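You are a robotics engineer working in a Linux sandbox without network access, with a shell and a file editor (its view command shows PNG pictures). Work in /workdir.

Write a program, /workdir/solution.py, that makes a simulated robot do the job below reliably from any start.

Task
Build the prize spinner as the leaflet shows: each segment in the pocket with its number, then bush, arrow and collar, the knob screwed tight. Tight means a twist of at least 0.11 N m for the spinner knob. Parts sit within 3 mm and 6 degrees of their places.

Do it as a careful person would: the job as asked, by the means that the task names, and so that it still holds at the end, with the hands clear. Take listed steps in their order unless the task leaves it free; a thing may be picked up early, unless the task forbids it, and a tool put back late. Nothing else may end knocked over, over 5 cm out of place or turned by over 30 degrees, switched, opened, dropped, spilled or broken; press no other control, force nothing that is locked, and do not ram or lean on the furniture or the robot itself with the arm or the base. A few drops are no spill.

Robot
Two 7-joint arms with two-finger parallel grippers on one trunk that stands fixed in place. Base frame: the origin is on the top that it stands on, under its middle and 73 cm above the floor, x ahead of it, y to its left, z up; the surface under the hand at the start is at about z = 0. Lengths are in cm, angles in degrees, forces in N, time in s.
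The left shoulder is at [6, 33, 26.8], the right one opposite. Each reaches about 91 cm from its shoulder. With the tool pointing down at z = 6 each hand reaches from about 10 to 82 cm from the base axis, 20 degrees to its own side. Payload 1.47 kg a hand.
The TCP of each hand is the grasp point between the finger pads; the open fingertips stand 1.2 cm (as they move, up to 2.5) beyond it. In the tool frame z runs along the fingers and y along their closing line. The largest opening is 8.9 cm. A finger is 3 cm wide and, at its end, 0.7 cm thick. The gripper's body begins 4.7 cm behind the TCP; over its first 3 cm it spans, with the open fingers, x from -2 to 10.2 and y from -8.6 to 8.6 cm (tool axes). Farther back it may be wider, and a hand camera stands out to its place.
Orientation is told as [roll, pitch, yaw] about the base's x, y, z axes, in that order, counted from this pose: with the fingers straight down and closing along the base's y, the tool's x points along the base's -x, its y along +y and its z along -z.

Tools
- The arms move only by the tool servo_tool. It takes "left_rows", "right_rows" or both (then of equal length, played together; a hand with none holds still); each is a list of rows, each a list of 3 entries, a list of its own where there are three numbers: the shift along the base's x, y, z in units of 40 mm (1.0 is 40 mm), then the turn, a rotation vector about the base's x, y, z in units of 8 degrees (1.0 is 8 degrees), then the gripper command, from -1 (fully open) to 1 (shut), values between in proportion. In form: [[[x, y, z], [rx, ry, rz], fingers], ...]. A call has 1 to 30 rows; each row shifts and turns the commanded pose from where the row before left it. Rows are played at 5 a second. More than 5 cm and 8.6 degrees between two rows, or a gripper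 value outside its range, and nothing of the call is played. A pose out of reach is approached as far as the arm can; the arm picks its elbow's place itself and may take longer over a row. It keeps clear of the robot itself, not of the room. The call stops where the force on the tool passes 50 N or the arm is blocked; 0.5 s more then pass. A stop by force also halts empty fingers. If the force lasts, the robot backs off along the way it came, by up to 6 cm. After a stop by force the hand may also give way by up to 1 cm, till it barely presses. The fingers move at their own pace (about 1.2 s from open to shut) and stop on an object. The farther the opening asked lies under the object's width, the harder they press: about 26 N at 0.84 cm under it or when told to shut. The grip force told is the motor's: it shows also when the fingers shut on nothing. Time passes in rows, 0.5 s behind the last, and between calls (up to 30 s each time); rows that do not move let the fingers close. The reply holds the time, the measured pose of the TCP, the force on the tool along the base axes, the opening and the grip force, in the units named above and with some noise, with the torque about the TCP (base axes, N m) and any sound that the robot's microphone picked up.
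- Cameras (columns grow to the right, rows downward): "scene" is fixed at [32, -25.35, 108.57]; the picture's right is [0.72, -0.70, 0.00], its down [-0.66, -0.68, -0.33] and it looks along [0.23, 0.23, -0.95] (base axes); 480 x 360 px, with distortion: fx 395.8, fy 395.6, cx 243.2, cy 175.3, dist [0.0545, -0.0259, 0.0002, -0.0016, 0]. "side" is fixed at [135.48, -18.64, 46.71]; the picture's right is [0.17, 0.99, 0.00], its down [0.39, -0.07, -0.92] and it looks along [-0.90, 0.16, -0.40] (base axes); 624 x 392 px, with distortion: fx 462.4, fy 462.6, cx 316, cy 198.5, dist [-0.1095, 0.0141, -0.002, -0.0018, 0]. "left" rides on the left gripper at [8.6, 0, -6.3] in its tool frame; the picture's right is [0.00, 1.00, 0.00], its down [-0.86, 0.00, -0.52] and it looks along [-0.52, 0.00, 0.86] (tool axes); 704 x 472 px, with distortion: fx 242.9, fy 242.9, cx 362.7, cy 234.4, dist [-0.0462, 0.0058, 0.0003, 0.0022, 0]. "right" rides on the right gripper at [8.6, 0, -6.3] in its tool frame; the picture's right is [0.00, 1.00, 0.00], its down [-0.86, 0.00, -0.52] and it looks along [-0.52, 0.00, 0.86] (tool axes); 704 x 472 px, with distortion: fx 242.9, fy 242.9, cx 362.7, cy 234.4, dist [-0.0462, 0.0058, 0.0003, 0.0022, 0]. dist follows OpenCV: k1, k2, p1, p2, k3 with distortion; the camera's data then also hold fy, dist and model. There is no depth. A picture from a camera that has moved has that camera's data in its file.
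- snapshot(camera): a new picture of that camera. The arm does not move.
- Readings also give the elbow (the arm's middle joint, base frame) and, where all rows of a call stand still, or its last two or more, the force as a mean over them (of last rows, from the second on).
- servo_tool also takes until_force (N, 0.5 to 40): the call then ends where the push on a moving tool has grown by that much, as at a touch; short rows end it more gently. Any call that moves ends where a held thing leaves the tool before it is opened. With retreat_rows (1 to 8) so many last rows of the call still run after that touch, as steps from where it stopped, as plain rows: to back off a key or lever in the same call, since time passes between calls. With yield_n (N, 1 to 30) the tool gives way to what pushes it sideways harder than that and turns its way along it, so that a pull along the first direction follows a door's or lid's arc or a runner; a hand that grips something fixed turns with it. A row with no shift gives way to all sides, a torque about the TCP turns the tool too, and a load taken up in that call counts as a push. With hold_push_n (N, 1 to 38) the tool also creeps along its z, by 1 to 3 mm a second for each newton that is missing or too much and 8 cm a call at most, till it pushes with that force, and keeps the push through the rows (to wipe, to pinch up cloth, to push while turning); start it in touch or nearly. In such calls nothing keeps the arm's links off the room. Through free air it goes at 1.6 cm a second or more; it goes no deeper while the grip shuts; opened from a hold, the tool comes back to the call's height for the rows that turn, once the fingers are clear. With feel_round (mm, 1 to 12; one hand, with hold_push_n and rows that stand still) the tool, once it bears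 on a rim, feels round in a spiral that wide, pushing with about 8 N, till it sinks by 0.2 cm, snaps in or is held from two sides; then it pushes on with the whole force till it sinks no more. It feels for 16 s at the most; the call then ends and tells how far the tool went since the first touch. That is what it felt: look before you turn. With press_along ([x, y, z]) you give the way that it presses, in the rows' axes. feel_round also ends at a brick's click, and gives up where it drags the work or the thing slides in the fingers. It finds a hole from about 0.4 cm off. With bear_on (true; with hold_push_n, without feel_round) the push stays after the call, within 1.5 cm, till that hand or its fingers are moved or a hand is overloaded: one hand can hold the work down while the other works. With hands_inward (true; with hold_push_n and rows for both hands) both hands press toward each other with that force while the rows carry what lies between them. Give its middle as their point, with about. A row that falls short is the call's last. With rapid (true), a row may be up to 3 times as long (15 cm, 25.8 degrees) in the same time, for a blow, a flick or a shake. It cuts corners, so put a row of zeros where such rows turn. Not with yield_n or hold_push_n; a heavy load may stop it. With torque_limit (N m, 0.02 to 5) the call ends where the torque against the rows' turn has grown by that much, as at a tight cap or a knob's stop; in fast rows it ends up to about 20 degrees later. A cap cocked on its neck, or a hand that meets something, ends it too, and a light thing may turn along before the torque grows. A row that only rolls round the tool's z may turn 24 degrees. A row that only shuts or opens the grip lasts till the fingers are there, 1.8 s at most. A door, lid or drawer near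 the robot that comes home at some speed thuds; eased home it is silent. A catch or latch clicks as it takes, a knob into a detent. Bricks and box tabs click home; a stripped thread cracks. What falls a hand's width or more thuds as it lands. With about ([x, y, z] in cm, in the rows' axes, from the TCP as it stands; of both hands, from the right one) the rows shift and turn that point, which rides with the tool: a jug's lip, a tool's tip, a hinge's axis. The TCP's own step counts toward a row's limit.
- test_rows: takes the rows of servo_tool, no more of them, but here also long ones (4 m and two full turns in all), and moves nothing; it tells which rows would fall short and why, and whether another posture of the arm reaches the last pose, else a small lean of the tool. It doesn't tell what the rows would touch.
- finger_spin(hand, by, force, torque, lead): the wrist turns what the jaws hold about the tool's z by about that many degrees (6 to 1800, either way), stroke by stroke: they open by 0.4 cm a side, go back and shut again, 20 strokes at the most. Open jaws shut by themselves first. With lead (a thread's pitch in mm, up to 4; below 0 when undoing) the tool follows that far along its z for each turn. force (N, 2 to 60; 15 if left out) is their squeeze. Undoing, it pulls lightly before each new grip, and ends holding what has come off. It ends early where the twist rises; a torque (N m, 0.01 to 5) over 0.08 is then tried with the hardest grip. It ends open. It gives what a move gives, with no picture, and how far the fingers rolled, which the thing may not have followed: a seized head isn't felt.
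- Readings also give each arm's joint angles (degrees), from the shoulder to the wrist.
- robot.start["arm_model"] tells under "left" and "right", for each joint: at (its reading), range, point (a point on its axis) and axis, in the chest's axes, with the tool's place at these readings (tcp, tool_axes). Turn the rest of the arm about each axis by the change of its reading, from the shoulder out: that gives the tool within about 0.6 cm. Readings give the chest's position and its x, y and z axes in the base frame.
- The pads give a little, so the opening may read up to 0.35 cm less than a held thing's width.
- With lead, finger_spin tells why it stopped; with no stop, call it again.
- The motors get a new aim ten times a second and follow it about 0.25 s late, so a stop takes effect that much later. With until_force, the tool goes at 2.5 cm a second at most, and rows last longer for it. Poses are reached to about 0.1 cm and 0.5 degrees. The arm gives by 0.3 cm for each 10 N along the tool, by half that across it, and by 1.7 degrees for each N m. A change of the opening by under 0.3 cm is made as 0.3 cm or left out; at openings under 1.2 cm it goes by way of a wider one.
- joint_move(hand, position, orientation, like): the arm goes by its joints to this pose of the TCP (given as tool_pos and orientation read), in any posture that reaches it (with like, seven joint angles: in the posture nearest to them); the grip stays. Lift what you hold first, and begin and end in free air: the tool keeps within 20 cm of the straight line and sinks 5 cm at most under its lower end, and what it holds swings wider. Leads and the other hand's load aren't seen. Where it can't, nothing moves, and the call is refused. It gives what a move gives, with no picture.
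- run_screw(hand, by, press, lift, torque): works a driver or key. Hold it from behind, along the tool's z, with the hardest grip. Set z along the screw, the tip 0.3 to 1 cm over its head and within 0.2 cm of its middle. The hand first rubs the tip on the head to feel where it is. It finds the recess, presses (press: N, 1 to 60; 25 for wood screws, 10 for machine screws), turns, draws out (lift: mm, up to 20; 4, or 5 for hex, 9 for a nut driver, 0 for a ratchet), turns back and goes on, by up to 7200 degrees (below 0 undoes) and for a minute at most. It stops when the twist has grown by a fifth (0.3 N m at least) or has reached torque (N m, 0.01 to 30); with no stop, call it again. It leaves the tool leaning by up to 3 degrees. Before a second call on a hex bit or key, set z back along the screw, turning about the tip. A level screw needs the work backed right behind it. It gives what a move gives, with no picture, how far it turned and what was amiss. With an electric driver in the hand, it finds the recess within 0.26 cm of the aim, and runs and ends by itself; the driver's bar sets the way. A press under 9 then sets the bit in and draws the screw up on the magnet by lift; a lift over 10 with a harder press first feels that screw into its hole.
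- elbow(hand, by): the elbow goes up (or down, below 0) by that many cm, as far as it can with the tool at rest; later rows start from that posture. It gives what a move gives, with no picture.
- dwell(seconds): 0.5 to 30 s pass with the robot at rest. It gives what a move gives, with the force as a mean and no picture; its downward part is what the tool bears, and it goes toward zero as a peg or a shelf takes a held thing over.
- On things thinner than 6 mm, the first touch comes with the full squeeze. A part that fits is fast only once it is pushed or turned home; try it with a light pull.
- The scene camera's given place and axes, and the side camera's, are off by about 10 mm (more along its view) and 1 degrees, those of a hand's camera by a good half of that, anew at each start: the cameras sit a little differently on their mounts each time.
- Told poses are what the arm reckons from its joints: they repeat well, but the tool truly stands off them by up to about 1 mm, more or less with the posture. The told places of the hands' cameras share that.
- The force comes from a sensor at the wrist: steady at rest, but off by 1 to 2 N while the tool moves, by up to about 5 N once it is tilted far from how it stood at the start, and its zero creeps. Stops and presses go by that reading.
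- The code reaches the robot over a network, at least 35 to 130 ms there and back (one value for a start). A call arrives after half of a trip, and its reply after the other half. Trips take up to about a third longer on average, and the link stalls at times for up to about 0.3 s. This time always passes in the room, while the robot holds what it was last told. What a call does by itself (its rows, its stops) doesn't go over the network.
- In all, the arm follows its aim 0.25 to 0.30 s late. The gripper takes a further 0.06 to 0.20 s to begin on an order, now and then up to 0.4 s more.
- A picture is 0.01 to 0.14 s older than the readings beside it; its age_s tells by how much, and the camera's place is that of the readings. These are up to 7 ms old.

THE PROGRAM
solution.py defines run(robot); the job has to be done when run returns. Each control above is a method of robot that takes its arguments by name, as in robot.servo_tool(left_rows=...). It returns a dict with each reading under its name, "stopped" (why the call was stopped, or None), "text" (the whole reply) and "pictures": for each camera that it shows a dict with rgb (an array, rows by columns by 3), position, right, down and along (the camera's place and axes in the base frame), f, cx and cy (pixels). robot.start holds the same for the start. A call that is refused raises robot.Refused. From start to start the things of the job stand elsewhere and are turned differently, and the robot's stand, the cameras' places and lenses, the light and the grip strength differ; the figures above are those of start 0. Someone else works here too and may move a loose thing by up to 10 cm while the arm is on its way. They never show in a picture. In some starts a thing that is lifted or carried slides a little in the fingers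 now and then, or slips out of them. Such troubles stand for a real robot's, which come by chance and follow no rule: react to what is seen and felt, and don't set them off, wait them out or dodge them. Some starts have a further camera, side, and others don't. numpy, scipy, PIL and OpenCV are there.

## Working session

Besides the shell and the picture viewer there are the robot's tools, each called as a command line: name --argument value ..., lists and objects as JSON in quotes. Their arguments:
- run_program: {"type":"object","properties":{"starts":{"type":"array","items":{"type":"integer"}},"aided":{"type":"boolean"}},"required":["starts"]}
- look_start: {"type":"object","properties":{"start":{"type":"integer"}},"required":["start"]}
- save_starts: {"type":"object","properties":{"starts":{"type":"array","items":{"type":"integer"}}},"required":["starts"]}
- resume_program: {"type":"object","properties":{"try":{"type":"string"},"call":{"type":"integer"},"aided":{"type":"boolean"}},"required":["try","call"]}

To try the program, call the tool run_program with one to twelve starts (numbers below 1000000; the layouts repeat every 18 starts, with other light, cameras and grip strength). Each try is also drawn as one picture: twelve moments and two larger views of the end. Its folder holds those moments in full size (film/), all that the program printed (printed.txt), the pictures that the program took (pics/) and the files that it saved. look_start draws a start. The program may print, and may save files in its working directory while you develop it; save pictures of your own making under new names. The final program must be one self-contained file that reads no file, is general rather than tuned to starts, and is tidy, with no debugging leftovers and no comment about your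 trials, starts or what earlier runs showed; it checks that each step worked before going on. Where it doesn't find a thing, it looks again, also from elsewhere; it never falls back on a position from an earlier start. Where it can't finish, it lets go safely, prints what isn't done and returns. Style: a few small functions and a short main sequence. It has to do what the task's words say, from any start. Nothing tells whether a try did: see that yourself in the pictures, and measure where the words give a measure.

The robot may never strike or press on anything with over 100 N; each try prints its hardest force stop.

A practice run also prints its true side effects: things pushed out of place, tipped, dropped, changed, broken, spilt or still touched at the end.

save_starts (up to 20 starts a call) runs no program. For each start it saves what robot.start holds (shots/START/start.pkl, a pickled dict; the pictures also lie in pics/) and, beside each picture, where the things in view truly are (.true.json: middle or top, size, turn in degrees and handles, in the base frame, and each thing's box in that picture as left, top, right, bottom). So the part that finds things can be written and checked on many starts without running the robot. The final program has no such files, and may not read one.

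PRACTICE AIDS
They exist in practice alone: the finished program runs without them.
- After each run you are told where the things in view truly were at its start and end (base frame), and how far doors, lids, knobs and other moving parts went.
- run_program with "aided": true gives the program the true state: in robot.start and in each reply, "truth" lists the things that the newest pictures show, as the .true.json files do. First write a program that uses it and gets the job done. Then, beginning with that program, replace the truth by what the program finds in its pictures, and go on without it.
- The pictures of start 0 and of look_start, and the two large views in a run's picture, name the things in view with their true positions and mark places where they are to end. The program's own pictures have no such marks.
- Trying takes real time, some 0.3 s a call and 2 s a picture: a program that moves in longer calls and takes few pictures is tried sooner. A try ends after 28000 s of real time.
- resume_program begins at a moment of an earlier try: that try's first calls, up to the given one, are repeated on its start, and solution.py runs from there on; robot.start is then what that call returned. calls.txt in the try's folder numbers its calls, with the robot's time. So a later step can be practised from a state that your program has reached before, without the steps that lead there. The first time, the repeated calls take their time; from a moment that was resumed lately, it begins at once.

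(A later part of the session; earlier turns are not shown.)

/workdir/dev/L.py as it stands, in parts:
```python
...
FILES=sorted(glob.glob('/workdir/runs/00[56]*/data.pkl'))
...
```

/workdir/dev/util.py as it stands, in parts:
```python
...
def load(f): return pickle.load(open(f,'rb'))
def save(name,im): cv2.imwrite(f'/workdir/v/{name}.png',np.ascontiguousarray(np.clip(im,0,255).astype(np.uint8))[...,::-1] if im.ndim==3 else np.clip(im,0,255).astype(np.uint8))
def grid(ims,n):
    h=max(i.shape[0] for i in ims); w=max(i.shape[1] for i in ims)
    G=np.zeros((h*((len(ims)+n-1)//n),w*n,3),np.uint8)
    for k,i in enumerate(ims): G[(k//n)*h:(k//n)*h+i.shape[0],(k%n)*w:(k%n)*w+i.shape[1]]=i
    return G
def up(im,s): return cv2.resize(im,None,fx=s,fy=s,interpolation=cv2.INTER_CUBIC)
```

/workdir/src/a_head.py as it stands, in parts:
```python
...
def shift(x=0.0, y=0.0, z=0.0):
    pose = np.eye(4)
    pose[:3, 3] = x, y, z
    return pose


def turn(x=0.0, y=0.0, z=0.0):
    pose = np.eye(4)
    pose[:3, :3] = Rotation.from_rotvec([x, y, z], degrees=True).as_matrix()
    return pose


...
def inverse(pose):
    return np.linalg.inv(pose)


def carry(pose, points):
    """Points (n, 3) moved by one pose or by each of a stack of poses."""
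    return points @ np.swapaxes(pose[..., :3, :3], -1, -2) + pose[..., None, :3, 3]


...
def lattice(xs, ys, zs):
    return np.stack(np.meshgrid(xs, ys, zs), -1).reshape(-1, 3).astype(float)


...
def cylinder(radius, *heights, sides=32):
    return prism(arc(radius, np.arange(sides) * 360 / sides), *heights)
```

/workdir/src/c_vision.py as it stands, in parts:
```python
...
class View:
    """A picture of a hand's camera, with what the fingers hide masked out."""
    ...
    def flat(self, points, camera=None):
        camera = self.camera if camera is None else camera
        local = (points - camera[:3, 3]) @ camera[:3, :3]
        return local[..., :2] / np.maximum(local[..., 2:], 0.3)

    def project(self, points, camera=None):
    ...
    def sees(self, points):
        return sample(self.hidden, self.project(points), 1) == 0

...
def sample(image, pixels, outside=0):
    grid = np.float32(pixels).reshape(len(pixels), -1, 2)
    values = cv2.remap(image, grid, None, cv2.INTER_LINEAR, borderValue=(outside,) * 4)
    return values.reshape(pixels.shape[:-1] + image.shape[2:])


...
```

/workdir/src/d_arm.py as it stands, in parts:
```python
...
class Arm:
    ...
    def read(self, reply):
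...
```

```bash
cd /workdir; cat src/c_vision.py src/d_arm.py
```

```text
# ---------------------------------------------------------------- seeing

class View:
    """A picture of a hand's camera, with what the fingers hide masked out."""

    def __init__(self, picture, lens, gains, width):
        self.rgb = picture["rgb"].astype(np.float32) * np.float32(gains)
        self.matrix = np.array([[picture["f"], 0, picture["cx"]], [0, picture.get("fy", picture["f"]), picture["cy"]],
                                [0, 0, 1]])
        self.dist = np.array(picture.get("dist", np.zeros(5)), float)
        self.told = shift(*picture["position"])
        self.told[:3, :3] = Rotation.from_matrix(
            np.array([picture["right"], picture["down"], picture["along"]]).T).as_matrix()
        self.tool = self.told @ inverse(CAMERA)
        self.width = width
        self.likenesses = {}
        self.mount(lens)

    def mount(self, lens):
        """Applies the correction of the camera's place on the hand."""
        self.camera = self.told @ lens
        self.hidden = np.ones(self.rgb.shape[:2], np.uint8)
        self.hidden[1:-1, 1:-1] = 0
        for piece in finger_pieces(self.width) + [lattice([-2.7, 2.7], [-5, 5], [-4.4, -5])]:
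            dense = (piece[:, None] + piece[None]).reshape(-1, 3) / 2
            cv2.fillConvexPoly(self.hidden, cv2.convexHull(self.project(carry(self.tool, dense)).astype(np.int32)), 1)
        self.hidden = cv2.dilate(self.hidden, np.ones((7, 7), np.uint8))

    def flat(self, points, camera=None):
        camera = self.camera if camera is None else camera
        local = (points - camera[:3, 3]) @ camera[:3, :3]
        return local[..., :2] / np.maximum(local[..., 2:], 0.3)

    def project(self, points, camera=None):
        x, y = np.moveaxis(self.flat(points, camera), -1, 0)
        k1, k2, p1, p2, k3 = self.dist
        r2 = np.minimum(x * x + y * y, 5)
        scale = 1 + r2 * (k1 + r2 * (k2 + r2 * k3))
        bent = np.stack([x * scale + 2 * p1 * x * y + p2 * (r2 + 2 * x * x),
                         y * scale + 2 * p2 * x * y + p1 * (r2 + 2 * y * y)], -1)
        return bent * self.matrix.diagonal()[:2] + self.matrix[:2, 2]

    def ray(self, pixel):
        flat = cv2.undistortPoints(np.array(pixel, float).reshape(1, 1, 2), self.matrix, self.dist).ravel()
        return self.camera[:3, :3] @ np.append(flat, 1)

    def sees(self, points):
        return sample(self.hidden, self.project(points), 1) == 0

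    def likeness(self, colour):
        if colour not in self.likenesses:
            self.likenesses[colour] = colour(self.rgb)
        return self.likenesses[colour]


def sample(image, pixels, outside=0):
    grid = np.float32(pixels).reshape(len(pixels), -1, 2)
    values = cv2.remap(image, grid, None, cv2.INTER_LINEAR, borderValue=(outside,) * 4)
    return values.reshape(pixels.shape[:-1] + image.shape[2:])


def silhouette(view, pose, pieces, covers=()):
    """Points and tangents, in the part's frame, along the outline that convex pieces show in a view."""
    camera = inverse(pose) @ view.camera
    hulls = []
    for piece in list(pieces) + list(covers):
        flat = view.flat(piece, camera) * view.matrix[0, 0]
        order = cv2.convexHull(np.float32(flat), returnPoints=False).ravel()
        hulls.append((piece[order], flat[order], np.roll(flat[order], -1, 0) - flat[order]))
    points, tangents = [], []
    for index, (corners, _, sides) in enumerate(hulls[:len(pieces)]):
        run = np.r_[0, np.cumsum(np.linalg.norm(sides, axis=1))]
        side, part = np.divmod(np.interp(np.arange(1, run[-1], max(2.5, run[-1] / 120)), run, np.arange(len(run))), 1)
        tangent = (np.roll(corners, -1, 0) - corners)[side.astype(int)]
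        point = corners[side.astype(int)] + part[:, None] * tangent
        flat = view.flat(point, camera) * view.matrix[0, 0]
        free = np.ones(len(point), bool)
        for _, starts, others in hulls[:index] + hulls[index + 1:]:
            outward = others[:, ::-1] * [1, -1] / (np.linalg.norm(others, axis=1)[:, None] + 1e-9)
            free &= (flat @ outward.T - (starts * outward).sum(1)).max(1) > 1.5
        points.append(point[free])
        tangents.append(tangent[free])
    return np.vstack(points), np.vstack(tangents)


def find_edges(view, pose, points, tangents, colour, reach):
    """For each model point in sight: the point, the edge pixel found across it, its normal and its strength."""
    world = carry(pose, points)
    keep = view.sees(world) if len(points) else []
    if not np.any(keep):
        return np.zeros((0, 3)), np.zeros((0, 2)), np.zeros((0, 2)), np.zeros(0)
    pixels = view.project(world[keep])
    along = view.project(carry(pose, points[keep] + 0.01 * tangents[keep])) - pixels
    along /= np.linalg.norm(along, axis=1)[:, None] + 1e-12
    normals = along[:, ::-1] * [1, -1]
    steps = np.arange(-reach - 2, reach + 2.1, 0.5)
    lines = pixels[:, None] + steps[:, None] * normals[:, None]
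    rgb, like = (sum(sample(image, lines + side * along[:, None]) for side in (-1, 0, 1)) / 3
                 for image in (view.rgb, view.likeness(colour)))
    change = np.linalg.norm(gaussian_filter1d(rgb, 1.3, axis=1, order=1), axis=2)
    fall = np.maximum(-gaussian_filter1d(like, 1.8, axis=1, order=1), 0)
    strength = np.sqrt(change * fall) / (rgb.mean((1, 2))[:, None] + 40) * 200
    strength[sample(view.hidden, lines, 1) > 0] = 0
    best = (strength * np.exp(-0.5 * (steps / reach) ** 2))[:, 4:-4].argmax(1) + 4
    before, peak, after = (strength[np.arange(len(best)), best + k] for k in (-1, 0, 1))
    offsets = steps[best] + np.clip(0.25 * (before - after) / np.minimum(before - 2 * peak + after, -1e-6), -0.5, 0.5)
    return points[keep], pixels + offsets[:, None] * normals, normals, peak


def fit(thing, views, pose, reaches, freedom=ANYWHERE, lens=None):
    """Pulls a thing's edges onto those in the views; freedom says how far each coordinate may plausibly move.

    Gives the pose and the share of its visible edges that were found. With lens, the views' mount is refined too.
    """
    spread = np.r_[freedom, [] if lens is None else [1, 1, 1, 1, 1, 1]]
    state, support = np.zeros(len(spread)), 0.0

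    def placed(state):
        return shift(*pose[:3, 3] + state[:3]) @ turn(*state[3:6]) @ shift(*-pose[:3, 3]) @ pose

    def misses(state):
        at, extra = placed(state), None if lens is None else lens @ nudge(state[6:])
        return np.concatenate([((view.project(carry(at, points), None if lens is None else view.told @ extra)
                                 - pixels) * normals).sum(1) for view, points, pixels, normals, _ in found])

    for reach in reaches:
        at = placed(state)
        found = [(view, *find_edges(view, at, *edge, reach)) for view in views for edge in thing.edges(view, at)]
        trust = np.clip(np.concatenate([entry[4] for entry in found]) / 2 - 0.5, 0, 1)
        if trust.sum() < 8:
            return at, 0.0
        miss = misses(state)
        slope = np.array([(misses(state + 1e-3 * unit) - miss) / 1e-3 for unit in np.eye(len(state))]).T
        step = np.zeros(len(state))
        for _ in range(4):
            weighted = slope.T * trust / (1 + ((miss + slope @ step) / (reach / 4)) ** 2)
            step = -np.linalg.solve(weighted @ slope + np.diag(spread ** -2.0), weighted @ miss + state / spread ** 2)
        state = state + step
        support = np.mean(trust * np.exp(-0.5 * (miss + slope @ step) ** 2 / 0.8 ** 2))
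        if lens is not None:
            for view in views:
                view.mount(lens @ nudge(state[6:]))
    return placed(state), support


def spot_base(view):
    """A first guess of the base's pose from its white rim, its ribs and the black tab at pocket 5."""
    plane = lattice(np.arange(10, 90, 0.25), np.arange(-35, 35, 0.25), [RIM_TOP]).reshape(280, 320, 3)
    picture = sample(view.likeness(white), view.project(plane)) * view.sees(plane)
    radius = np.hypot(*np.mgrid[-56:57, -56:57]) / 4
    ring, beside = np.abs(radius - 11.6) < 0.45, np.abs(np.abs(radius - 11.6) - 1.5) < 0.5
    match = cv2.filter2D(np.float32(picture), -1, ring / ring.sum() - beside / beside.sum())
    centre = plane[np.unravel_index(match.argmax(), match.shape)]
    angles = np.arange(360.0)

    def around(*radii):
        rings = np.array([centre + prism(arc(radius, angles), 0) for radius in radii])
        return np.where(view.sees(rings), sample(view.likeness(white), view.project(rings)), np.nan)

    ribs = np.nan_to_num(np.nanmean(np.r_[around(5, 6, 7, 8, 9, 10), np.zeros((1, 360))], 0))
    first = np.degrees(np.angle(ribs @ np.exp(8j * np.radians(angles)))) / 8 + 22.5
    outside = np.nan_to_num(around(12.4, 12.7, 13.0, 13.3), nan=255).min(0)
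    tab = min(first + 45 * np.arange(8), key=lambda at: outside[np.abs(wrapped(angles - at)) < 7].mean())
    return shift(*centre[:2], BOARD_TOP) @ turn(z=tab + 90)


# ---------------------------------------------------------------- the hand and the room it needs

DOWN = turn(y=180)
CAMERA = shift(8.61, 0, -6.3) @ turn(y=-31.15) @ turn(z=90)
OPEN = 8.9
HAND_BODY = np.vstack([lattice([-2.6, 0, 2.6], [-5, -2.5, 0, 2.5, 5], [-4.5]),
                       lattice([-3.7, 3.7], [-5.2, 0, 5.2], [-10, -15]),
                       lattice([-5.7], [-1.9, 0, 1.9], [-7.4, -9.4, -11.4]),
                       lattice([7.5, 10.3], [-1.6, 0, 1.6], [-5.6]),
                       lattice([11.3], [-1.6, 1.6], [-8.2])])


def fingertip(width):
    """How far the fingertips stand beyond the TCP at this opening."""
    return np.interp(width, [0, 1.3, 3, 4, 6, OPEN], [2.45, 2.53, 2.49, 2.4, 2.11, 1.21])


def finger_pieces(width):
    """Pad, back and knuckle of each finger as convex pieces in the tool frame."""
    gap, tip = width / 2, fingertip(width)
    across = np.linspace(-1.5, 1.5, 7)
    one = [lattice(across, [gap, gap + 0.7], tip - np.linspace(0, 4.2, 7)),
           lattice(across, [gap + 0.7, gap + 1.3], tip - np.linspace(1.6, 4.6, 4)),
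           np.vstack([lattice([-1.5, 1.5], [gap, gap + 2], [tip - 4]),
                      lattice([-1.5, 1.5], [0, 5.3 + 0.4 * width], [-5])])]
    return one + [piece * [1, -1, 1] for piece in one]


class Ground:
    """Height map of all that the hand has to stay above."""
    CELLS, CORNER, SIZE = 8, np.array([-20, -70]), (140, 140)

    def __init__(self):
        self.heights = np.zeros(np.multiply(self.SIZE, self.CELLS), np.float32)
        self.wide = None

    def add(self, points):
        """Raises the map to the top of a convex piece, sloping as its highest points do."""
        cells = np.round((points[:, :2] - self.CORNER) * self.CELLS).astype(np.int32)
        low = np.maximum(cells.min(0) - 2, 0)
        window = self.heights[low[1]:max(cells[:, 1].max() + 3, 0), low[0]:max(cells[:, 0].max() + 3, 0)]
        if window.size:
            patch = np.zeros_like(window)
            cv2.fillConvexPoly(patch, cv2.convexHull(cells - low.astype(np.int32)), float(points[:, 2].max()))
            np.maximum(window, cv2.dilate(patch, np.ones((3, 3), np.uint8)), out=window)
        self.wide = None

    def gap(self, points, wide=False):
        """Least height of each set of points over the map; wide keeps 1.5 cm off to the sides, too."""
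        if wide and self.wide is None:
            self.wide = cv2.dilate(self.heights, np.ones((3 * self.CELLS + 1,) * 2, np.uint8))
        cells = np.clip(np.round((points[..., :2] - self.CORNER) * self.CELLS).astype(int), 0, len(self.heights) - 1)
        return (points[..., 2] - (self.wide if wide else self.heights)[cells[..., 1], cells[..., 0]]).min(-1)


class Arm:
    """One arm: its readings, its kinematics and its moves."""

    def __init__(self, robot, side):
        self.robot, self.side = robot, side
        model, chest = robot.start["arm_model"][side], np.array(robot.start["chest position"])
        self.at, self.axes = np.array(model["at"]), np.array(model["axis"])
        self.points = np.array(model["point"]) + chest
        self.tool = shift(*(model["tcp"] + chest))
        self.tool[:3, :3] = np.array(model["tool_axes"]).T
        self.lens = np.eye(4)
        self.opening = OPEN
        self.read(robot.start)

    def read(self, reply):
        self.reply = reply
        angles = Rotation.from_euler("xyz", reply[self.side + "_orientation"], degrees=True)
        self.pose = shift(*reply[self.side + "_tool_pos"]) @ turn(*angles.as_rotvec(degrees=True)) @ DOWN
        self.joints = np.array(reply[self.side + "_joint angles"])
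        self.width = reply[self.side + "_width"]
        self.force = np.array(reply[self.side + "_ft_force"])
        return reply

    def forward(self, joints):
        """Tool poses, joint points and joint axes for a stack of postures."""
        link = np.tile(np.eye(4), (len(joints), 1, 1))
        points, axes = [], []
        for point, axis, angles in zip(self.points, self.axes, (joints - self.at).T):
            points.append(link[:, :3, :3] @ point + link[:, :3, 3])
            axes.append(link[:, :3, :3] @ axis)
            step = np.tile(np.eye(4), (len(joints), 1, 1))
            step[:, :3, :3] = Rotation.from_rotvec(np.outer(angles, axis), degrees=True).as_matrix()
            step[:, :3, 3] = point - step[:, :3, :3] @ point
            link = link @ step
        return link @ self.tool, np.stack(points, 1), np.stack(axes, 1)

    def solve(self, poses):
        """Elbow-up postures for a stack of poses, and how far each stays from the joints' ends."""
        reach = poses[:, :3, 3] - 20 * poses[:, :3, 2] - self.points[0]
        joints = np.tile([0.0, 20, 0, 100, 0, 50, 0], (len(poses), 1))
        joints[:, 0] = np.degrees(np.arctan2(reach[:, 1], reach[:, 0])) * np.sign(self.axes[0, 2])
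        now, _, axes = self.forward(joints)
        joints[:, 6] = (turn_between(now, poses) * axes[:, 6]).sum(1)
        free = [0, 1, 3, 4, 5, 6]
        for _ in range(16):
            now, points, axes = self.forward(joints)
            miss = np.c_[poses[:, :3, 3] - now[:, :3, 3], 30 * np.radians(turn_between(now, poses))]
            slope = np.concatenate([np.cross(axes, now[:, None, :3, 3] - points), 30 * axes], 2)[:, free]
            step = np.degrees(np.linalg.solve(slope @ slope.transpose(0, 2, 1) + np.eye(6), slope @ miss[..., None]))
            joints[:, free] += step[..., 0] * np.minimum(1, 25 / (np.abs(step).max(1) + 1e-9))
        joints[:, 6] = wrapped(joints[:, 6])
        low, high = [-150, -100, -1, 34, -130, 8, -162], [150, 100, 1, 176, 130, 165, 162]
        slack = np.minimum(joints - low, high - joints)[:, free].min(1)
        return joints, np.where(np.linalg.norm(miss, axis=1) < 0.1, slack, -90)

    def room(self, poses, joints, ground):
        """Least height of the hand's body and the arm over the ground."""
        points = self.forward(joints)[1]
        links = np.stack([points[:, 3], (points[:, 3] + points[:, 4]) / 2, points[:, 4],
                          poses[:, :3, 3] - 24 * poses[:, :3, 2]], 1)
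        skin = np.vstack([cylinder(5, -3, sides=6), [[0, 0, -5.5]]])
        links = (links[:, :, None] + skin).reshape(len(poses), -1, 3)
        return ground.gap(np.concatenate([carry(poses, HAND_BODY), links], 1), wide=True)

    def cost(self, poses, ground, width):
        """How awkward each pose is; infinite where it is out of reach or something is in the way."""
        fingers = ground.gap(carry(poses, np.vstack(finger_pieces(width))))
        fits = (fingers > 0.04) & (ground.gap(carry(poses, HAND_BODY), wide=True) > 0.4)
        cost = np.full(len(poses), np.inf)
        if fits.any():
            joints, slack = self.solve(poses[fits])
            room = self.room(poses[fits], joints, ground)
            strain = 20 / (np.maximum(slack, 0) + 4) + 3 / np.maximum(room, 0.1) + np.abs(joints[:, 6]) / 300
            cost[fits] = np.where((slack > 0) & (room > 0.4), strain, np.inf)
        return cost

    def send(self, steps, **options):
        """Plays steps (shift, rotation vector); gives the reason if the call was stopped."""
        fingers = float(np.clip(1 - 2 * self.opening / OPEN, -1, 1))
        rows = [[(np.array(move) / 4).tolist(), (np.array(spin) / 8).tolist(), fingers] for move, spin in steps]
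        for first in range(0, len(rows), 30):
            reply = self.read(self.robot.servo_tool(**{self.side + "_rows": rows[first:first + 30]}, **options))
            if reply["stopped"]:
                return reply["stopped"]
        return None

    def step(self, move, spin=(0, 0, 0), stride=2.0, rest=0, **options):
        """Shifts and turns the hand evenly, then stands still for some rows."""
        count = int(max(np.linalg.norm(move) / stride, np.linalg.norm(spin) / 7)) + 1
        still = [(np.zeros(3), np.zeros(3))] * rest
        return self.send([(np.divide(move, count), np.divide(spin, count))] * count + still, **options)

    def go(self, goal, **options):
        """Goes straight to a pose nearby."""
        return self.step(goal[:3, 3] - self.pose[:3, 3], turn_between(self.pose, goal), **options)

    def clears(self, poses, ground, load):
        low = np.vstack(finger_pieces(self.width) + load)
        return min(ground.gap(carry(poses, low), wide=True).min(),
                   ground.gap(carry(poses, HAND_BODY), wide=True).min()) > 0.8

    def travel(self, goal, ground, load=()):
        """Goes to a pose over the lowest way that clears the ground; load: held pieces in the tool frame."""
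        posture = self.solve(goal[None])[0][0]
        near = apart(self.pose, goal) < 12 and np.abs(posture - self.joints).max() < 25
        for height in np.arange(min(self.pose[2, 3], goal[2, 3]), 46):
            up, over = (shift(z=max(0, height - pose[2, 3])) @ pose for pose in (self.pose, goal))
            first, last = self.solve(np.array([up, over]))[0]
            first[6] = self.joints[6] + wrapped(first[6] - self.joints[6])
            if self.clears(self.forward(np.linspace(first, last, 40))[0], ground, list(load)):
                break
        stopped = apart(self.pose, up) > 0.1 and self.go(up)
        if not stopped and not near:
            angles = Rotation.from_matrix((over @ inverse(DOWN))[:3, :3]).as_euler("xyz", degrees=True)
            stopped = self.read(self.robot.joint_move(hand=self.side, position=over[:3, 3].tolist(),
                                                      orientation=angles.tolist(), like=last.tolist()))["stopped"]
        elif not stopped and apart(over, goal) > 0.1:
            stopped = self.go(over)
        if stopped or self.go(goal, rest=2) or apart(self.pose, goal) > 0.6:
            raise Trouble(f"the {self.side} hand did not get to its place")

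    def grip(self, opening):
        self.opening = opening
        self.send([(np.zeros(3), np.zeros(3))])
```

```bash
cd /workdir; cat dev/e3.py dev/L.py dev/util.py dev/t5.py
```

```text
import pickle
def workplace():
    g=Ground()
    g.add(lattice([14,82],[-12.7,19.3],[0.9])); g.add(cylinder(12.2,4.5)+[48,4.3,0]); g.add(cylinder(0.5,8.5)+[48,4.3,0])
    g.add(cylinder(5.5,60)); g.add(lattice([16.5,45],[26.5,37],[13.5]))
    for y in np.arange(20.5,35,0.5): g.add(lattice([44,88],[y,42],[min(27.5,2*(y-20))]))
    for y in(33,-33): g.add(cylinder(7,35)+[6,y,0])
    return g
def look_poses(arm,ground,X,dist=15):
    ray=np.array([0,-0.25,1]);ray/=np.linalg.norm(ray)
    offs=[shift(y=5),shift(y=-5),shift(x=5,z=-1)]
    C=[];pen=[]
    for tilt in(0,15,30):
        for yaw in range(0,360,15):
            T=turn(z=yaw)@turn(y=tilt)@DOWN; cam=T@CAMERA
            T[:3,3]=X-cam[:3,:3]@ray*dist-cam[:3,3]
            C.append([T@o for o in offs]); pen.append(tilt/15)
    C=np.array(C); c=arm.cost(C.reshape(-1,4,4),ground,OPEN).reshape(len(C),-1).max(1)+pen
    return C[c.argmin()],c.min()
def run(robot):
    arms={s:Arm(robot,s) for s in('left','right')}; g=workplace(); T={}; data=[]
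    def truth(r):
        t=r.get('truth') or []
        if isinstance(t,dict): t=t.get('things',t)
        for x in t: T[x['name']]=x
    truth(robot.start)
    def snap(a,tag):
        r=robot.snapshot(camera=a.side); truth(r); p=r['pictures'][a.side]
        data.append(dict(tag=tag,side=a.side,pic=p,width=a.width,truth=dict(T),q=a.joints))
    home={'left':shift(28,33,40)@turn(z=130)@DOWN,'right':shift(28,-33,40)@turn(z=-130)@DOWN}
    for s,a in arms.items(): a.travel(home[s],g)
    for s,a in arms.items():
        sg=1 if s=='left' else -1
        a.travel(shift(48,-3 if s=='right' else 6,30)@turn(z=90*sg*(3 if s=='right' else 1))@turn(y=15)@DOWN,g); snap(a,'survey')
        for yaw in ((90,180,270) if s=='left' else (-270,-180,-90,0)):
            a.travel(shift(48,4.3,13)@turn(z=yaw)@shift(x=3)@turn(y=10)@DOWN,g); snap(a,'calib')
        if s=='right':
            for x in(24,62): a.travel(shift(x,2,20)@turn(z=-180)@turn(y=15)@DOWN,g); snap(a,'survey')
        for name in (['red','blue','purple'] if s=='left' else ['arrow','yellow','orange','teal','bush','collar','knob']):
            key=[k for k in T if name in k.split()]
            if not key: print('no',name); continue
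            P,c=look_poses(a,g,np.array(T[key[0]]['centre']))
            if not np.isfinite(c): print('cannot',name); continue
            for p in P[:2 if 'segment' in key[0] else 3]:
                try: a.travel(p,g); snap(a,name)
                except Trouble as e: print(name,e,a.joints,a.reply['text'][-300:])
        a.travel(home[s],g)
    pickle.dump(data,open('data.pkl','wb'))
    print('maxj3',max(abs(d['q'][2]) for d in data))
import sys,time,glob; sys.path.insert(0,'/workdir/dev')
from util import *
import numpy as np
exec(''.join(open(f).read() for f in sorted(glob.glob('/workdir/src/[a-d]*.py'))))
np.set_printoptions(precision=2,suppress=True,linewidth=170)
FILES=sorted(glob.glob('/workdir/runs/00[56]*/data.pkl'))
def draw(view,thing,pose,r=None,s=2):
    im=up(np.clip(view.rgb,0,255).astype(np.uint8),s)
    for P,T,_ in thing.edges(view,pose):
        if len(P):
            W=carry(pose,P)
            for u,ok in zip(view.project(W),view.sees(W)): 
                x,y=((u+0.5)*s-0.5).round().astype(int)
                if 0<=x<im.shape[1] and 0<=y<im.shape[0]: im[y:y+1+(s>2),x:x+1+(s>2)]=(0,255,0) if ok else (255,0,255)
    if r:
        c=(view.project(pose[:3,3]+pose[:3,2])*s).astype(int); im=np.pad(im,((r*s,r*s),(r*s,r*s),(0,0))); c=np.clip(c,0,[704*s,472*s]); im=im[c[1]:c[1]+2*r*s,c[0]:c[0]+2*r*s]
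    return im
import numpy as np, cv2, pickle, glob
def load(f): return pickle.load(open(f,'rb'))
def save(name,im): cv2.imwrite(f'/workdir/v/{name}.png',np.ascontiguousarray(np.clip(im,0,255).astype(np.uint8))[...,::-1] if im.ndim==3 else np.clip(im,0,255).astype(np.uint8))
def grid(ims,n):
    h=max(i.shape[0] for i in ims); w=max(i.shape[1] for i in ims)
    G=np.zeros((h*((len(ims)+n-1)//n),w*n,3),np.uint8)
    for k,i in enumerate(ims): G[(k//n)*h:(k//n)*h+i.shape[0],(k%n)*w:(k%n)*w+i.shape[1]]=i
    return G
def up(im,s): return cv2.resize(im,None,fx=s,fy=s,interpolation=cv2.INTER_CUBIC)
exec(open('/workdir/dev/L.py').read())
CAL={}
for f in FILES:
    D=load(f)
    for side in('left','right'):
        t=time.time()
        S=[View(d['pic'],np.eye(4),1,d['width']) for d in D if d['side']==side and d['tag']=='survey'][0]
        V=[View(d['pic'],np.eye(4),1,d['width']) for d in D if d['side']==side and d['tag']=='calib']
        p0=spot_base(S); p,s0=fit(BASE,[S],p0,(8,5,3,2),np.array([3,3,1,1,1,10]))
        p=shift(*p[:2,3],BOARD_TOP)@turn(z=heading(p))
        p,s=fit(BASE,V+[S],p,(24,16,12,8,6,4,3,2,2),LEVEL,np.eye(4)); lens=inverse(V[0].told)@V[0].camera
        each=[fit(BASE,[v],p,(3,2,2),LEVEL) for v in V+[S]]
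        print(f.split('/')[-2],side[0],p0[:2,3],round(heading(p0)),round(s0,2),'|',p[:2,3],round(heading(p),2),round(s,2),lens[:3,3],turn_between(np.eye(4),lens),'dev',np.array([apart(e[0],p) for e in each]),round(time.time()-t,1))
        CAL[f,side]=(lens,p)
pickle.dump(CAL,open('/workdir/dev/cal.pkl','wb'))
```

```bash
cd /workdir; cat > dev/t6.py <<'E'
exec(open('/workdir/dev/L.py').read())
D=load(FILES[2])
print([(d['tag'],d['side'][0]) for d in D])
print(D[-1]['truth'])
ims=[d['pic']['rgb'] for d in D if d['tag']=='survey']
save('a',grid(ims,2))
E
python3 dev/t6.py
```

```text
[('survey', 'l'), ('calib', 'l'), ('calib', 'l'), ('calib', 'l'), ('red', 'l'), ('red', 'l'), ('blue', 'l'), ('blue', 'l'), ('purple', 'l'), ('purple', 'l'), ('survey', 'r'), ('calib', 'r'), ('calib', 'r'), ('calib', 'r'), ('calib', 'r'), ('survey', 'r'), ('survey', 'r'), ('arrow', 'r'), ('arrow', 'r'), ('arrow', 'r'), ('yellow', 'r'), ('yellow', 'r'), ('orange', 'r'), ('orange', 'r'), ('teal', 'r'), ('teal', 'r'), ('bush', 'r'), ('bush', 'r'), ('bush', 'r'), ('collar', 'r'), ('collar', 'r'), ('collar', 'r'), ('knob', 'r'), ('knob', 'r'), ('knob', 'r')]
{'red spinner segment': {'name': 'red spinner segment', 'centre': [66.5, 13.5, 2.0], 'size': [8.0, 8.2, 2.2], 'yaw': 6.0, 'tilt': 0, 'foot_top_z': [0.9, 3.1]}, 'yellow spinner segment': {'name': 'yellow spinner segment', 'centre': [29.5, 2.0, 2.0], 'size': [8.0, 8.2, 2.2], 'yaw': -8.0, 'tilt': 0, 'foot_top_z': [0.9, 3.1]}, 'blue spinner segment': {'name': 'blue spinner segment', 'centre': [77.0, 13.5, 2.0], 'size': [8.0, 8.2, 2.2], 'yaw': 4.0, 'tilt': 0, 'foot_top_z': [0.9, 3.1]}, 'orange spinner segment': {'name': 'orange spinner segment', 'centre': [19.0, 2.0, 2.0], 'size': [8.0, 8.2, 2.2], 'yaw': 7.0, 'tilt': 0, 'foot_top_z': [0.9, 3.1]},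 'green spinner segment': {'name': 'green spinner segment', 'centre': [66.5, 2.0, 2.0], 'size': [8.0, 8.2, 2.2], 'yaw': -5.0, 'tilt': 0, 'foot_top_z': [0.9, 3.1]}, 'pink spinner segment': {'name': 'pink spinner segment', 'centre': [29.5, 13.5, 2.0], 'size': [8.0, 8.2, 2.2], 'yaw': 8.0, 'tilt': 0, 'foot_top_z': [0.9, 3.1]}, 'teal spinner segment': {'name': 'teal spinner segment', 'centre': [15.9, 19.4, 2.0], 'size': [8.0, 8.2, 2.2], 'yaw': -69.0, 'tilt': 11, 'foot_top_z': [-0.1, 4.1]}, 'purple spinner segment': {'name': 'purple spinner segment', 'centre': [81.7, 1.5, 2.0], 'size': [8.0, 8.2, 2.2], 'yaw': 77.0, 'tilt': 0, 'foot_top_z': [0.9, 3.1]}, 'spinner bush': {'name': 'spinner bush', 'centre': [23.7, -15.3, 1.0], 'size': [2.2, 2.2, 2.2], 'yaw': -172.0, 'tilt': 90, 'foot_top_z': [-0.4, 2.5]}, 'spinner arrow': {'name': 'spinner arrow', 'centre': [70.7, -7.2, 1.6], 'size': [18.0, 3.0, 1.4], 'yaw': 0.0, 'tilt': 0, 'foot_top_z': [0.9, 2.3]}, 'spinner collar': {'name': 'spinner collar', 'centre': [17.4, 10.2, 1.4], 'size': [2.0, 2.0, 1.0], 'yaw': 92.0, 'tilt': 0, 'foot_top_z': [0.9, 1.9]}, 'spinner knob': {'name': 'spinner knob', 'centre': [13.4, -8.4, 1.6], 'size': [3.2, 3.0, 1.8], 'yaw': 25.0, 'tilt': 34, 'foot_top_z': [-0.3, 3.5]}, 'favour jar lid': {'name': 'favour jar lid', 'centre': [40.0, 31.5, 8.1], 'size': [7.1, 7.1, 1.4], 'yaw': 180.0, 'tilt': 0, 'foot_top_z': [7.4, 8.8]}, 'favour jar': {'name': 'favour jar', 'centre': [40.0, 31.5, 4.3], 'size': [7.2, 7.1, 8.5], 'yaw': -180.0, 'tilt': 0, 'foot_top_z': [0.0, 8.5]}, 'kraft party bag': {'name': 'kraft party bag', 'centre': [24.0, 31.5, 5.9], 'corners': [[17.5, 35.8, 0.1], [17.5, 27.2, 13.1], [30.5, 27.2, 13.1], [30.5, 35.7, 3.4]], 'top_z': 13.1}, 'prize spinner base': {'name': 'prize spinner base', 'centre': [48.0, 3.8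, 4.7], 'size': [24.4, 25.4, 7.6], 'yaw': 0.0, 'tilt': 0, 'foot_top_z': [0.9, 8.5]}, 'spinner kit board': {'name': 'spinner kit board', 'centre': [48.0, 3.3, 0.5], 'size': [68.0, 32.0, 0.9], 'yaw': 0.0, 'tilt': 0, 'foot_top_z': [0.0, 0.9]}, 'leaflet': {'name': 'leaflet', 'centre': [66.0, 31.1, 13.3], 'size': [42.0, 19.3, 26.5], 'yaw': 0.0, 'tilt': 0, 'foot_top_z': [0.0, 26.5]}}
```

View /workdir/v/a.png

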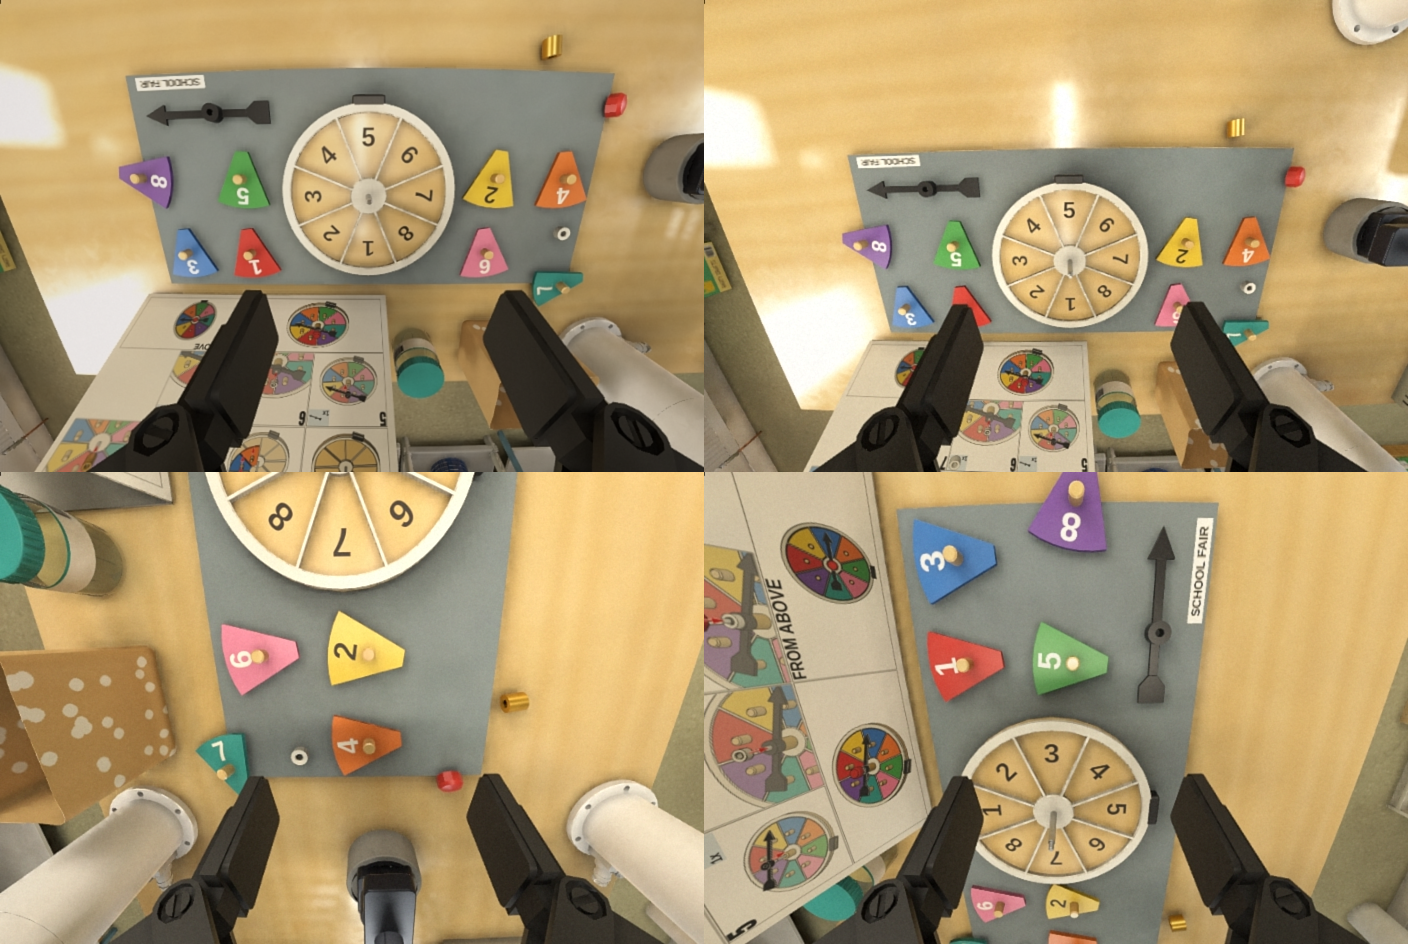

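```bash
cd /workdir; cat >> dev/L.py <<'E'
CAL=load('/workdir/dev/cal.pkl')
def key(T,name): return [v for k,v in T.items() if name in k.split()][0]
def crop(view,X,r=70,s=3):
    im=up(np.clip(view.rgb,0,255).astype(np.uint8),s); c=(view.project(np.array(X,float))*s).astype(int)
    im=np.pad(im,((r*s,r*s),(r*s,r*s),(0,0))); c=np.clip(c,0,[704*s,472*s]); return im[c[1]:c[1]+2*r*s,c[0]:c[0]+2*r*s]
E
cat > dev/t6.py <<'E'
exec(open('/workdir/dev/L.py').read())
ims=[]
for f in FILES[2:5]:
  D=load(f)
  for d in D:
    if d['tag'] in('yellow','orange','red'):
        v=View(d['pic'],CAL[f,d['side']][0],1,d['width']); ims.append(crop(v,key(d['truth'],d['tag'])['centre'],100,2))
save('a',grid(ims[::2][:9]+ims[1::2][:3],4))
E
python3 dev/t6.py
```

```text
(no output)
```

View /workdir/v/a.png

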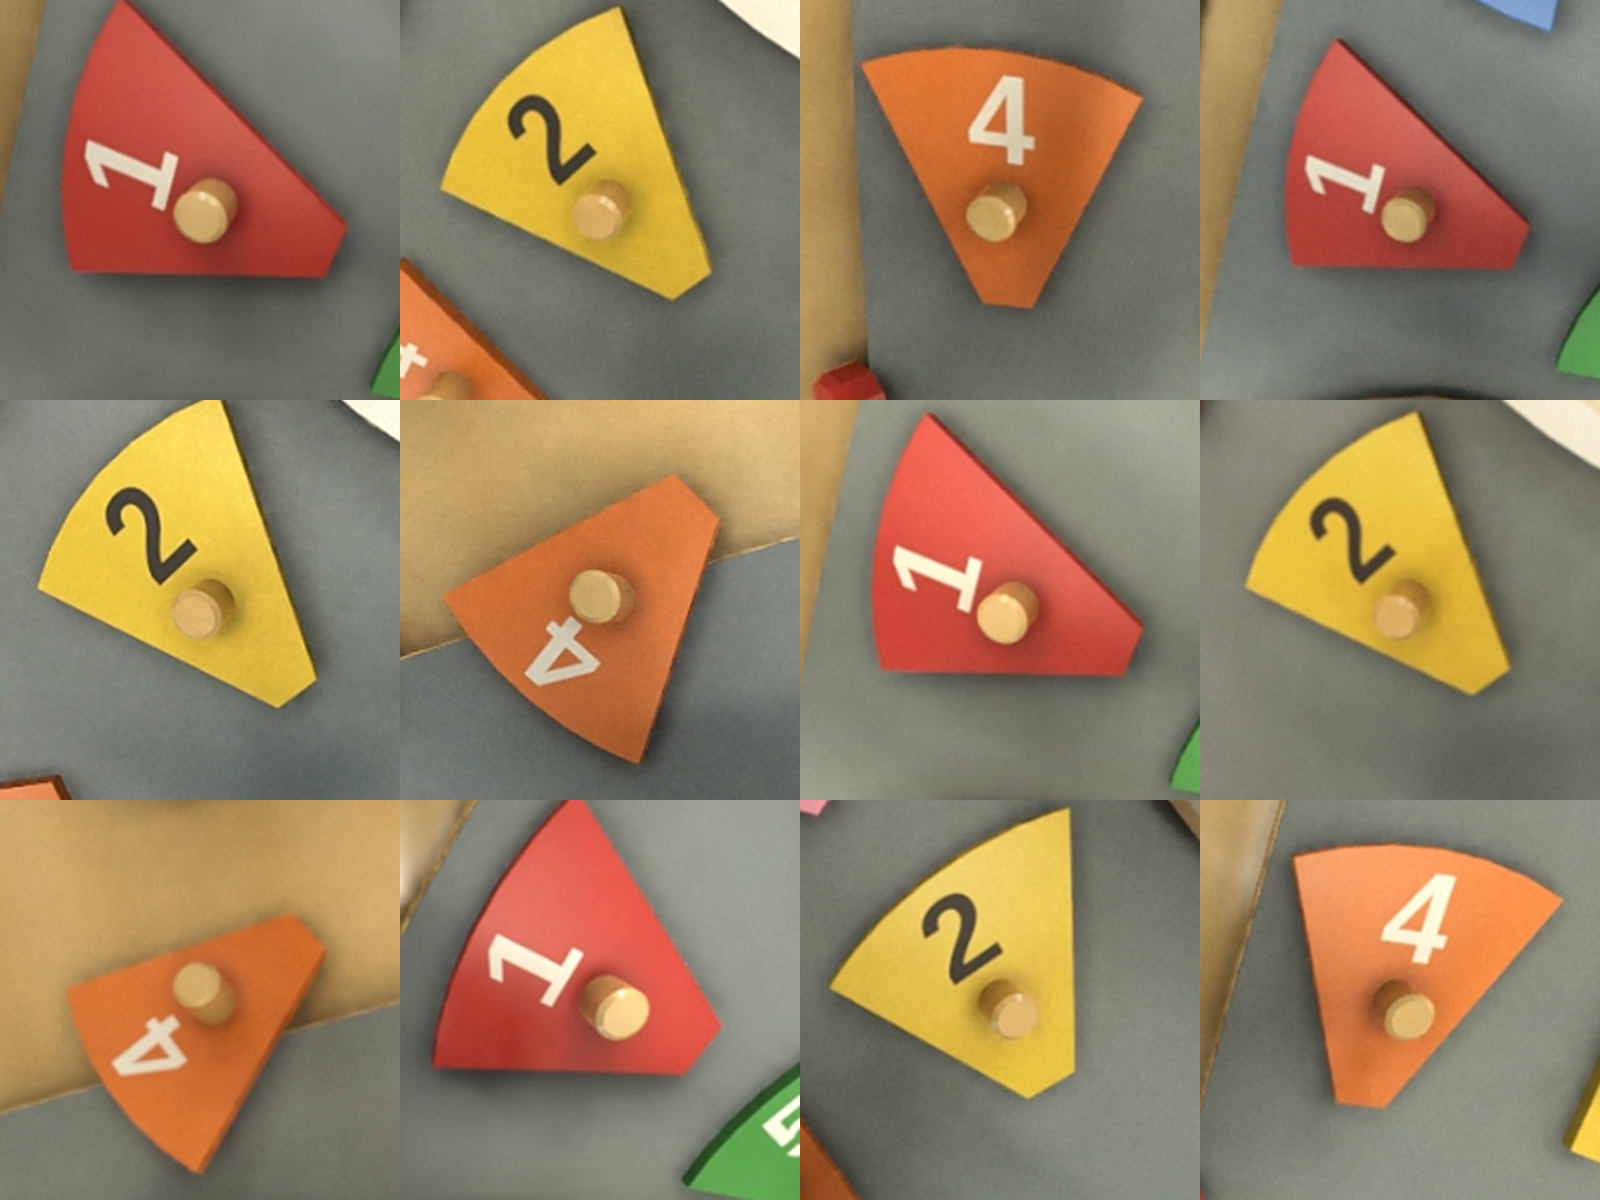

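```bash
cd /workdir; cat > dev/t7.py <<'E'
exec(open('/workdir/dev/L.py').read())
names='red yellow blue orange green pink teal purple'.split()
S={n:[] for n in names+['board','table','rim','floor','knob','bush','collar','arrow']}
G={}
for f in FILES:
  D=load(f)
  for side in('left','right'):
    lens,bp=CAL[f,side]
    Vs=[(d,View(d['pic'],lens,1,d['width'])) for d in D if d['side']==side]
    def med(v,P):
        ok=v.sees(P)
        return np.median(sample(v.rgb,v.project(P[ok])),0) if ok.sum()>3 else None
    ring=carry(bp,cylinder(14.2,0,sides=90))
    g=[med(v,ring) for d,v in Vs if d['tag'] in('calib',)]
    g=np.array(g); gain=g.mean(0).mean()/g.mean(0); G[f,side]=gain
    print(f.split('/')[-2],side[0],gain,(g/g.mean(1)[:,None]).std(0),g.mean(1).round())
    for d,v in Vs:
        T=d['truth']
        for n in names:
            try: t=key(T,n)
            except: continue
            if t['tilt']>3: continue
            P=carry(shift(*t['centre'][:2],1.5)@turn(z=t['yaw']),np.array([[2.3,2.3,0],[-2.3,2.3,0],[0,-2.6,0],[1.6,0.6,0],[-1.6,.6,0],[0,-3.3,0],[2.8,2.8,0],[-2.8,2.8,0]]))
            c=med(v,P)
            if c is not None and np.linalg.norm(v.flat(P[0]))<1.1: S[n].append(c*gain)
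        for n,P in(('board',ring),('rim',carry(bp,cylinder(11.6,2))),('floor',carry(bp,cylinder(5,1.4))),('table',lattice(np.arange(15,80,3),[-15,-17],[0]))):
            c=med(v,P)
            if c is not None: S[n].append(c*gain)
        if d['tag'] in('knob','bush','arrow'):
            t=key(T,d['tag']); P=np.array(t['centre'])+ (cylinder(0.7,0.5) if d['tag']!='arrow' else carry(turn(z=t['yaw']),lattice(np.arange(1,7,.5),[0],[-.2])))
            c=med(v,P)
            if c is not None: S[d['tag']].append(c*gain)
pickle.dump(G,open('dev/gain.pkl','wb'))
for n,c in S.items():
    if not c: continue
    c=np.array(c,np.float32); h=cv2.cvtColor(c[None]/255,cv2.COLOR_RGB2HSV)[0]; hu=(h[:,0]+15)%360-15
    q=[1,10,50,90,99]
    print(n,len(c),np.median(c,0).round(),'H',np.percentile(hu,q).round(),'S',np.percentile(h[:,1],q),'V',np.percentile(h[:,2],q))
E
python3 dev/t7.py
```

```text
005_start0 l [1.03 0.99 0.98] [0. 0. 0.] [123. 122. 102.]
005_start0 r [1.03 0.98 0.99] [0. 0. 0.] [140. 147. 135. 130.]
005_start3 l [1.01 0.96 1.04] [0.01 0.01 0.01] [110. 127. 110.]
005_start3 r [0.99 0.96 1.05] [0. 0. 0.] [133. 154. 147. 155.]
006_start19 l [0.96 0.97 1.08] [0.01 0.   0.01] [125. 129. 122.]
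006_start19 r [0.97 0.96 1.07] [0.01 0.   0.01] [121. 126. 132. 121.]
006_start22 l [1.   0.97 1.03] [0. 0. 0.] [135. 136. 122.]
006_start22 r [1.   0.97 1.04] [0.01 0.   0.01] [138. 130. 135. 129.]
006_start23 l [0.97 0.96 1.07] [0.   0.   0.01] [136. 140. 145.]
006_start23 r [0.95 0.97 1.09] [0. 0. 0.] [135. 133. 134. 119.]
006_start27 l [1.06 0.97 0.98] [0.   0.   0.01] [139. 129. 141.]
006_start27 r [1.02 0.98 0.99] [0.01 0.   0.01] [119. 125. 127. 121.]
006_start29 l [0.99 0.98 1.04] [0. 0. 0.] [117. 119. 103.]
006_start29 r [0.97 0.99 1.05] [0.   0.   0.01] [123. 128. 122. 113.]
006_start30 l [1.05 0.96 0.99] [0.   0.   0.01] [128. 130. 125.]
006_start30 r [1.08 0.97 0.96] [0.01 0.   0.01] [119. 104. 130. 123.]
006_start31 l [0.94 0.97 1.1 ] [0. 0. 0.] [131. 132. 111.]
006_start31 r [0.95 0.98 1.08] [0.01 0.   0.01] [143. 127. 136. 140.]
006_start32 l [1.01 0.98 1.01] [0.01 0.01 0.01] [119. 134. 131.]
006_start32 r [1.   0.99 1.01] [0.01 0.   0.01] [122. 137. 138. 126.]
006_start33 l [0.99 0.97 1.04] [0. 0. 0.] [107. 117. 108.]
006_start33 r [1.01 0.97 1.03] [0.01 0.   0.01] [136. 123. 121. 129.]
006_start35 l [1.   0.97 1.04] [0.01 0.   0.01] [136. 125. 123.]
006_start35 r [0.97 0.98 1.05] [0. 0. 0.] [108. 134. 116. 130.]
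red 109 [216.  77.  69.] H [-4.  1.  3.  4.  5.] S [0.21 0.48 0.68 0.72 0.74] V [0.61 0.69 0.85 0.97 1.06]
yellow 236 [236. 196.  79.] H [41. 43. 45. 48. 57.] S [0.36 0.54 0.67 0.72 0.74] V [0.78 0.83 0.93 0.99 1.03]
blue 72 [ 96. 141. 208.] H [214. 215. 217. 220. 233.] S [0.24 0.41 0.54 0.59 0.63] V [0.55 0.73 0.82 0.93 1.02]
orange 155 [224. 124.  64.] H [16. 20. 21. 23. 24.] S [0.48 0.62 0.71 0.75 0.76] V [0.57 0.7  0.88 0.97 1.  ]
green 154 [100. 169.  93.] H [104. 110. 114. 117. 120.] S [0.28 0.36 0.45 0.47 0.49] V [0.48 0.55 0.66 0.77 0.9 ]
pink 118 [232. 136. 162.] H [-15. -14. 343. 344. 345.] S [0.32 0.38 0.41 0.44 0.46] V [0.78 0.82 0.91 0.99 1.03]
teal 95 [ 73. 151. 145.] H [172. 174. 176. 178. 179.] S [0.37 0.43 0.52 0.54 0.56] V [0.44 0.52 0.59 0.67 0.71]
purple 79 [152. 106. 181.] H [274. 275. 278. 280. 284.] S [0.21 0.33 0.41 0.44 0.45] V [0.55 0.63 0.71 0.8  0.94]
board 386 [130. 130. 130.] H [ -6.  27. 130. 244. 335.] S [0.   0.   0.01 0.04 0.09] V [0.4  0.45 0.52 0.58 0.63]
table 375 [224. 185. 132.] H [31. 33. 35. 37. 49.] S [0.29 0.38 0.41 0.43 0.45] V [0.66 0.77 0.88 0.97 1.02]
rim 322 [246. 237. 230.] H [-11.   6.  24. 266. 339.] S [0.01 0.03 0.07 0.1  0.12] V [0.83 0.88 0.97 1.03 1.06]
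floor 255 [228. 194. 145.] H [26. 31. 35. 39. 53.] S [0.11 0.27 0.36 0.41 0.44] V [0.7  0.79 0.9  0.98 1.02]
knob 36 [195.  61.  54.] H [2. 2. 3. 4. 4.] S [0.66 0.68 0.72 0.74 0.75] V [0.56 0.6  0.77 0.9  0.98]
bush 36 [170. 125.  51.] H [36. 37. 38. 48. 53.] S [0.36 0.53 0.69 0.74 0.77] V [0.36 0.5  0.67 0.99 1.03]
arrow 36 [62. 57. 57.] H [ 4.  5. 14. 22. 30.] S [0.05 0.06 0.09 0.12 0.17] V [0.12 0.16 0.24 0.46 0.52]
```

```bash
cd /workdir; cat >> dev/L.py <<'E'
GAIN=load('/workdir/dev/gain.pkl')
def mk(f,d): return View(d['pic'],CAL[f,d['side']][0],GAIN[f,d['side']],d['width'])
E
cat > dev/t6.py <<'E'
exec(open('/workdir/dev/L.py').read())
ims=[]
for f in FILES[1:5]:
  D=load(f)
  for d in [d for d in D if d['tag']=='arrow'][:2]:
        v=mk(f,d); t=key(d['truth'],'arrow'); P=shift(*t['centre'])@turn(z=t['yaw'])
        pl=lattice(np.arange(-10,10,.025),np.arange(-2.4,2.4,.025),[-.3]).reshape(192,800,3)
        im=sample(v.rgb,v.project(carry(P,pl.reshape(-1,3)).reshape(pl.shape))); ims.append(np.clip(255*(im/255)**.6*1.1,0,255)); print(t['tilt'],carry(inverse(P),v.camera[None,:3,3]))
save('a',grid(ims,2))
E
python3 dev/t6.py
```

```text
0 [[ 5.46 -3.36 15.24]]
0 [[ 2.92  6.19 15.21]]
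0 [[ 5.97 -3.19 14.12]]
0 [[ 3.38  6.45 14.09]]
0 [[ 3.18 -3.93 14.73]]
0 [[-3.23  3.51 14.73]]
0 [[ 2.44  6.89 14.13]]
0 [[-6.83  2.88 14.16]]
```

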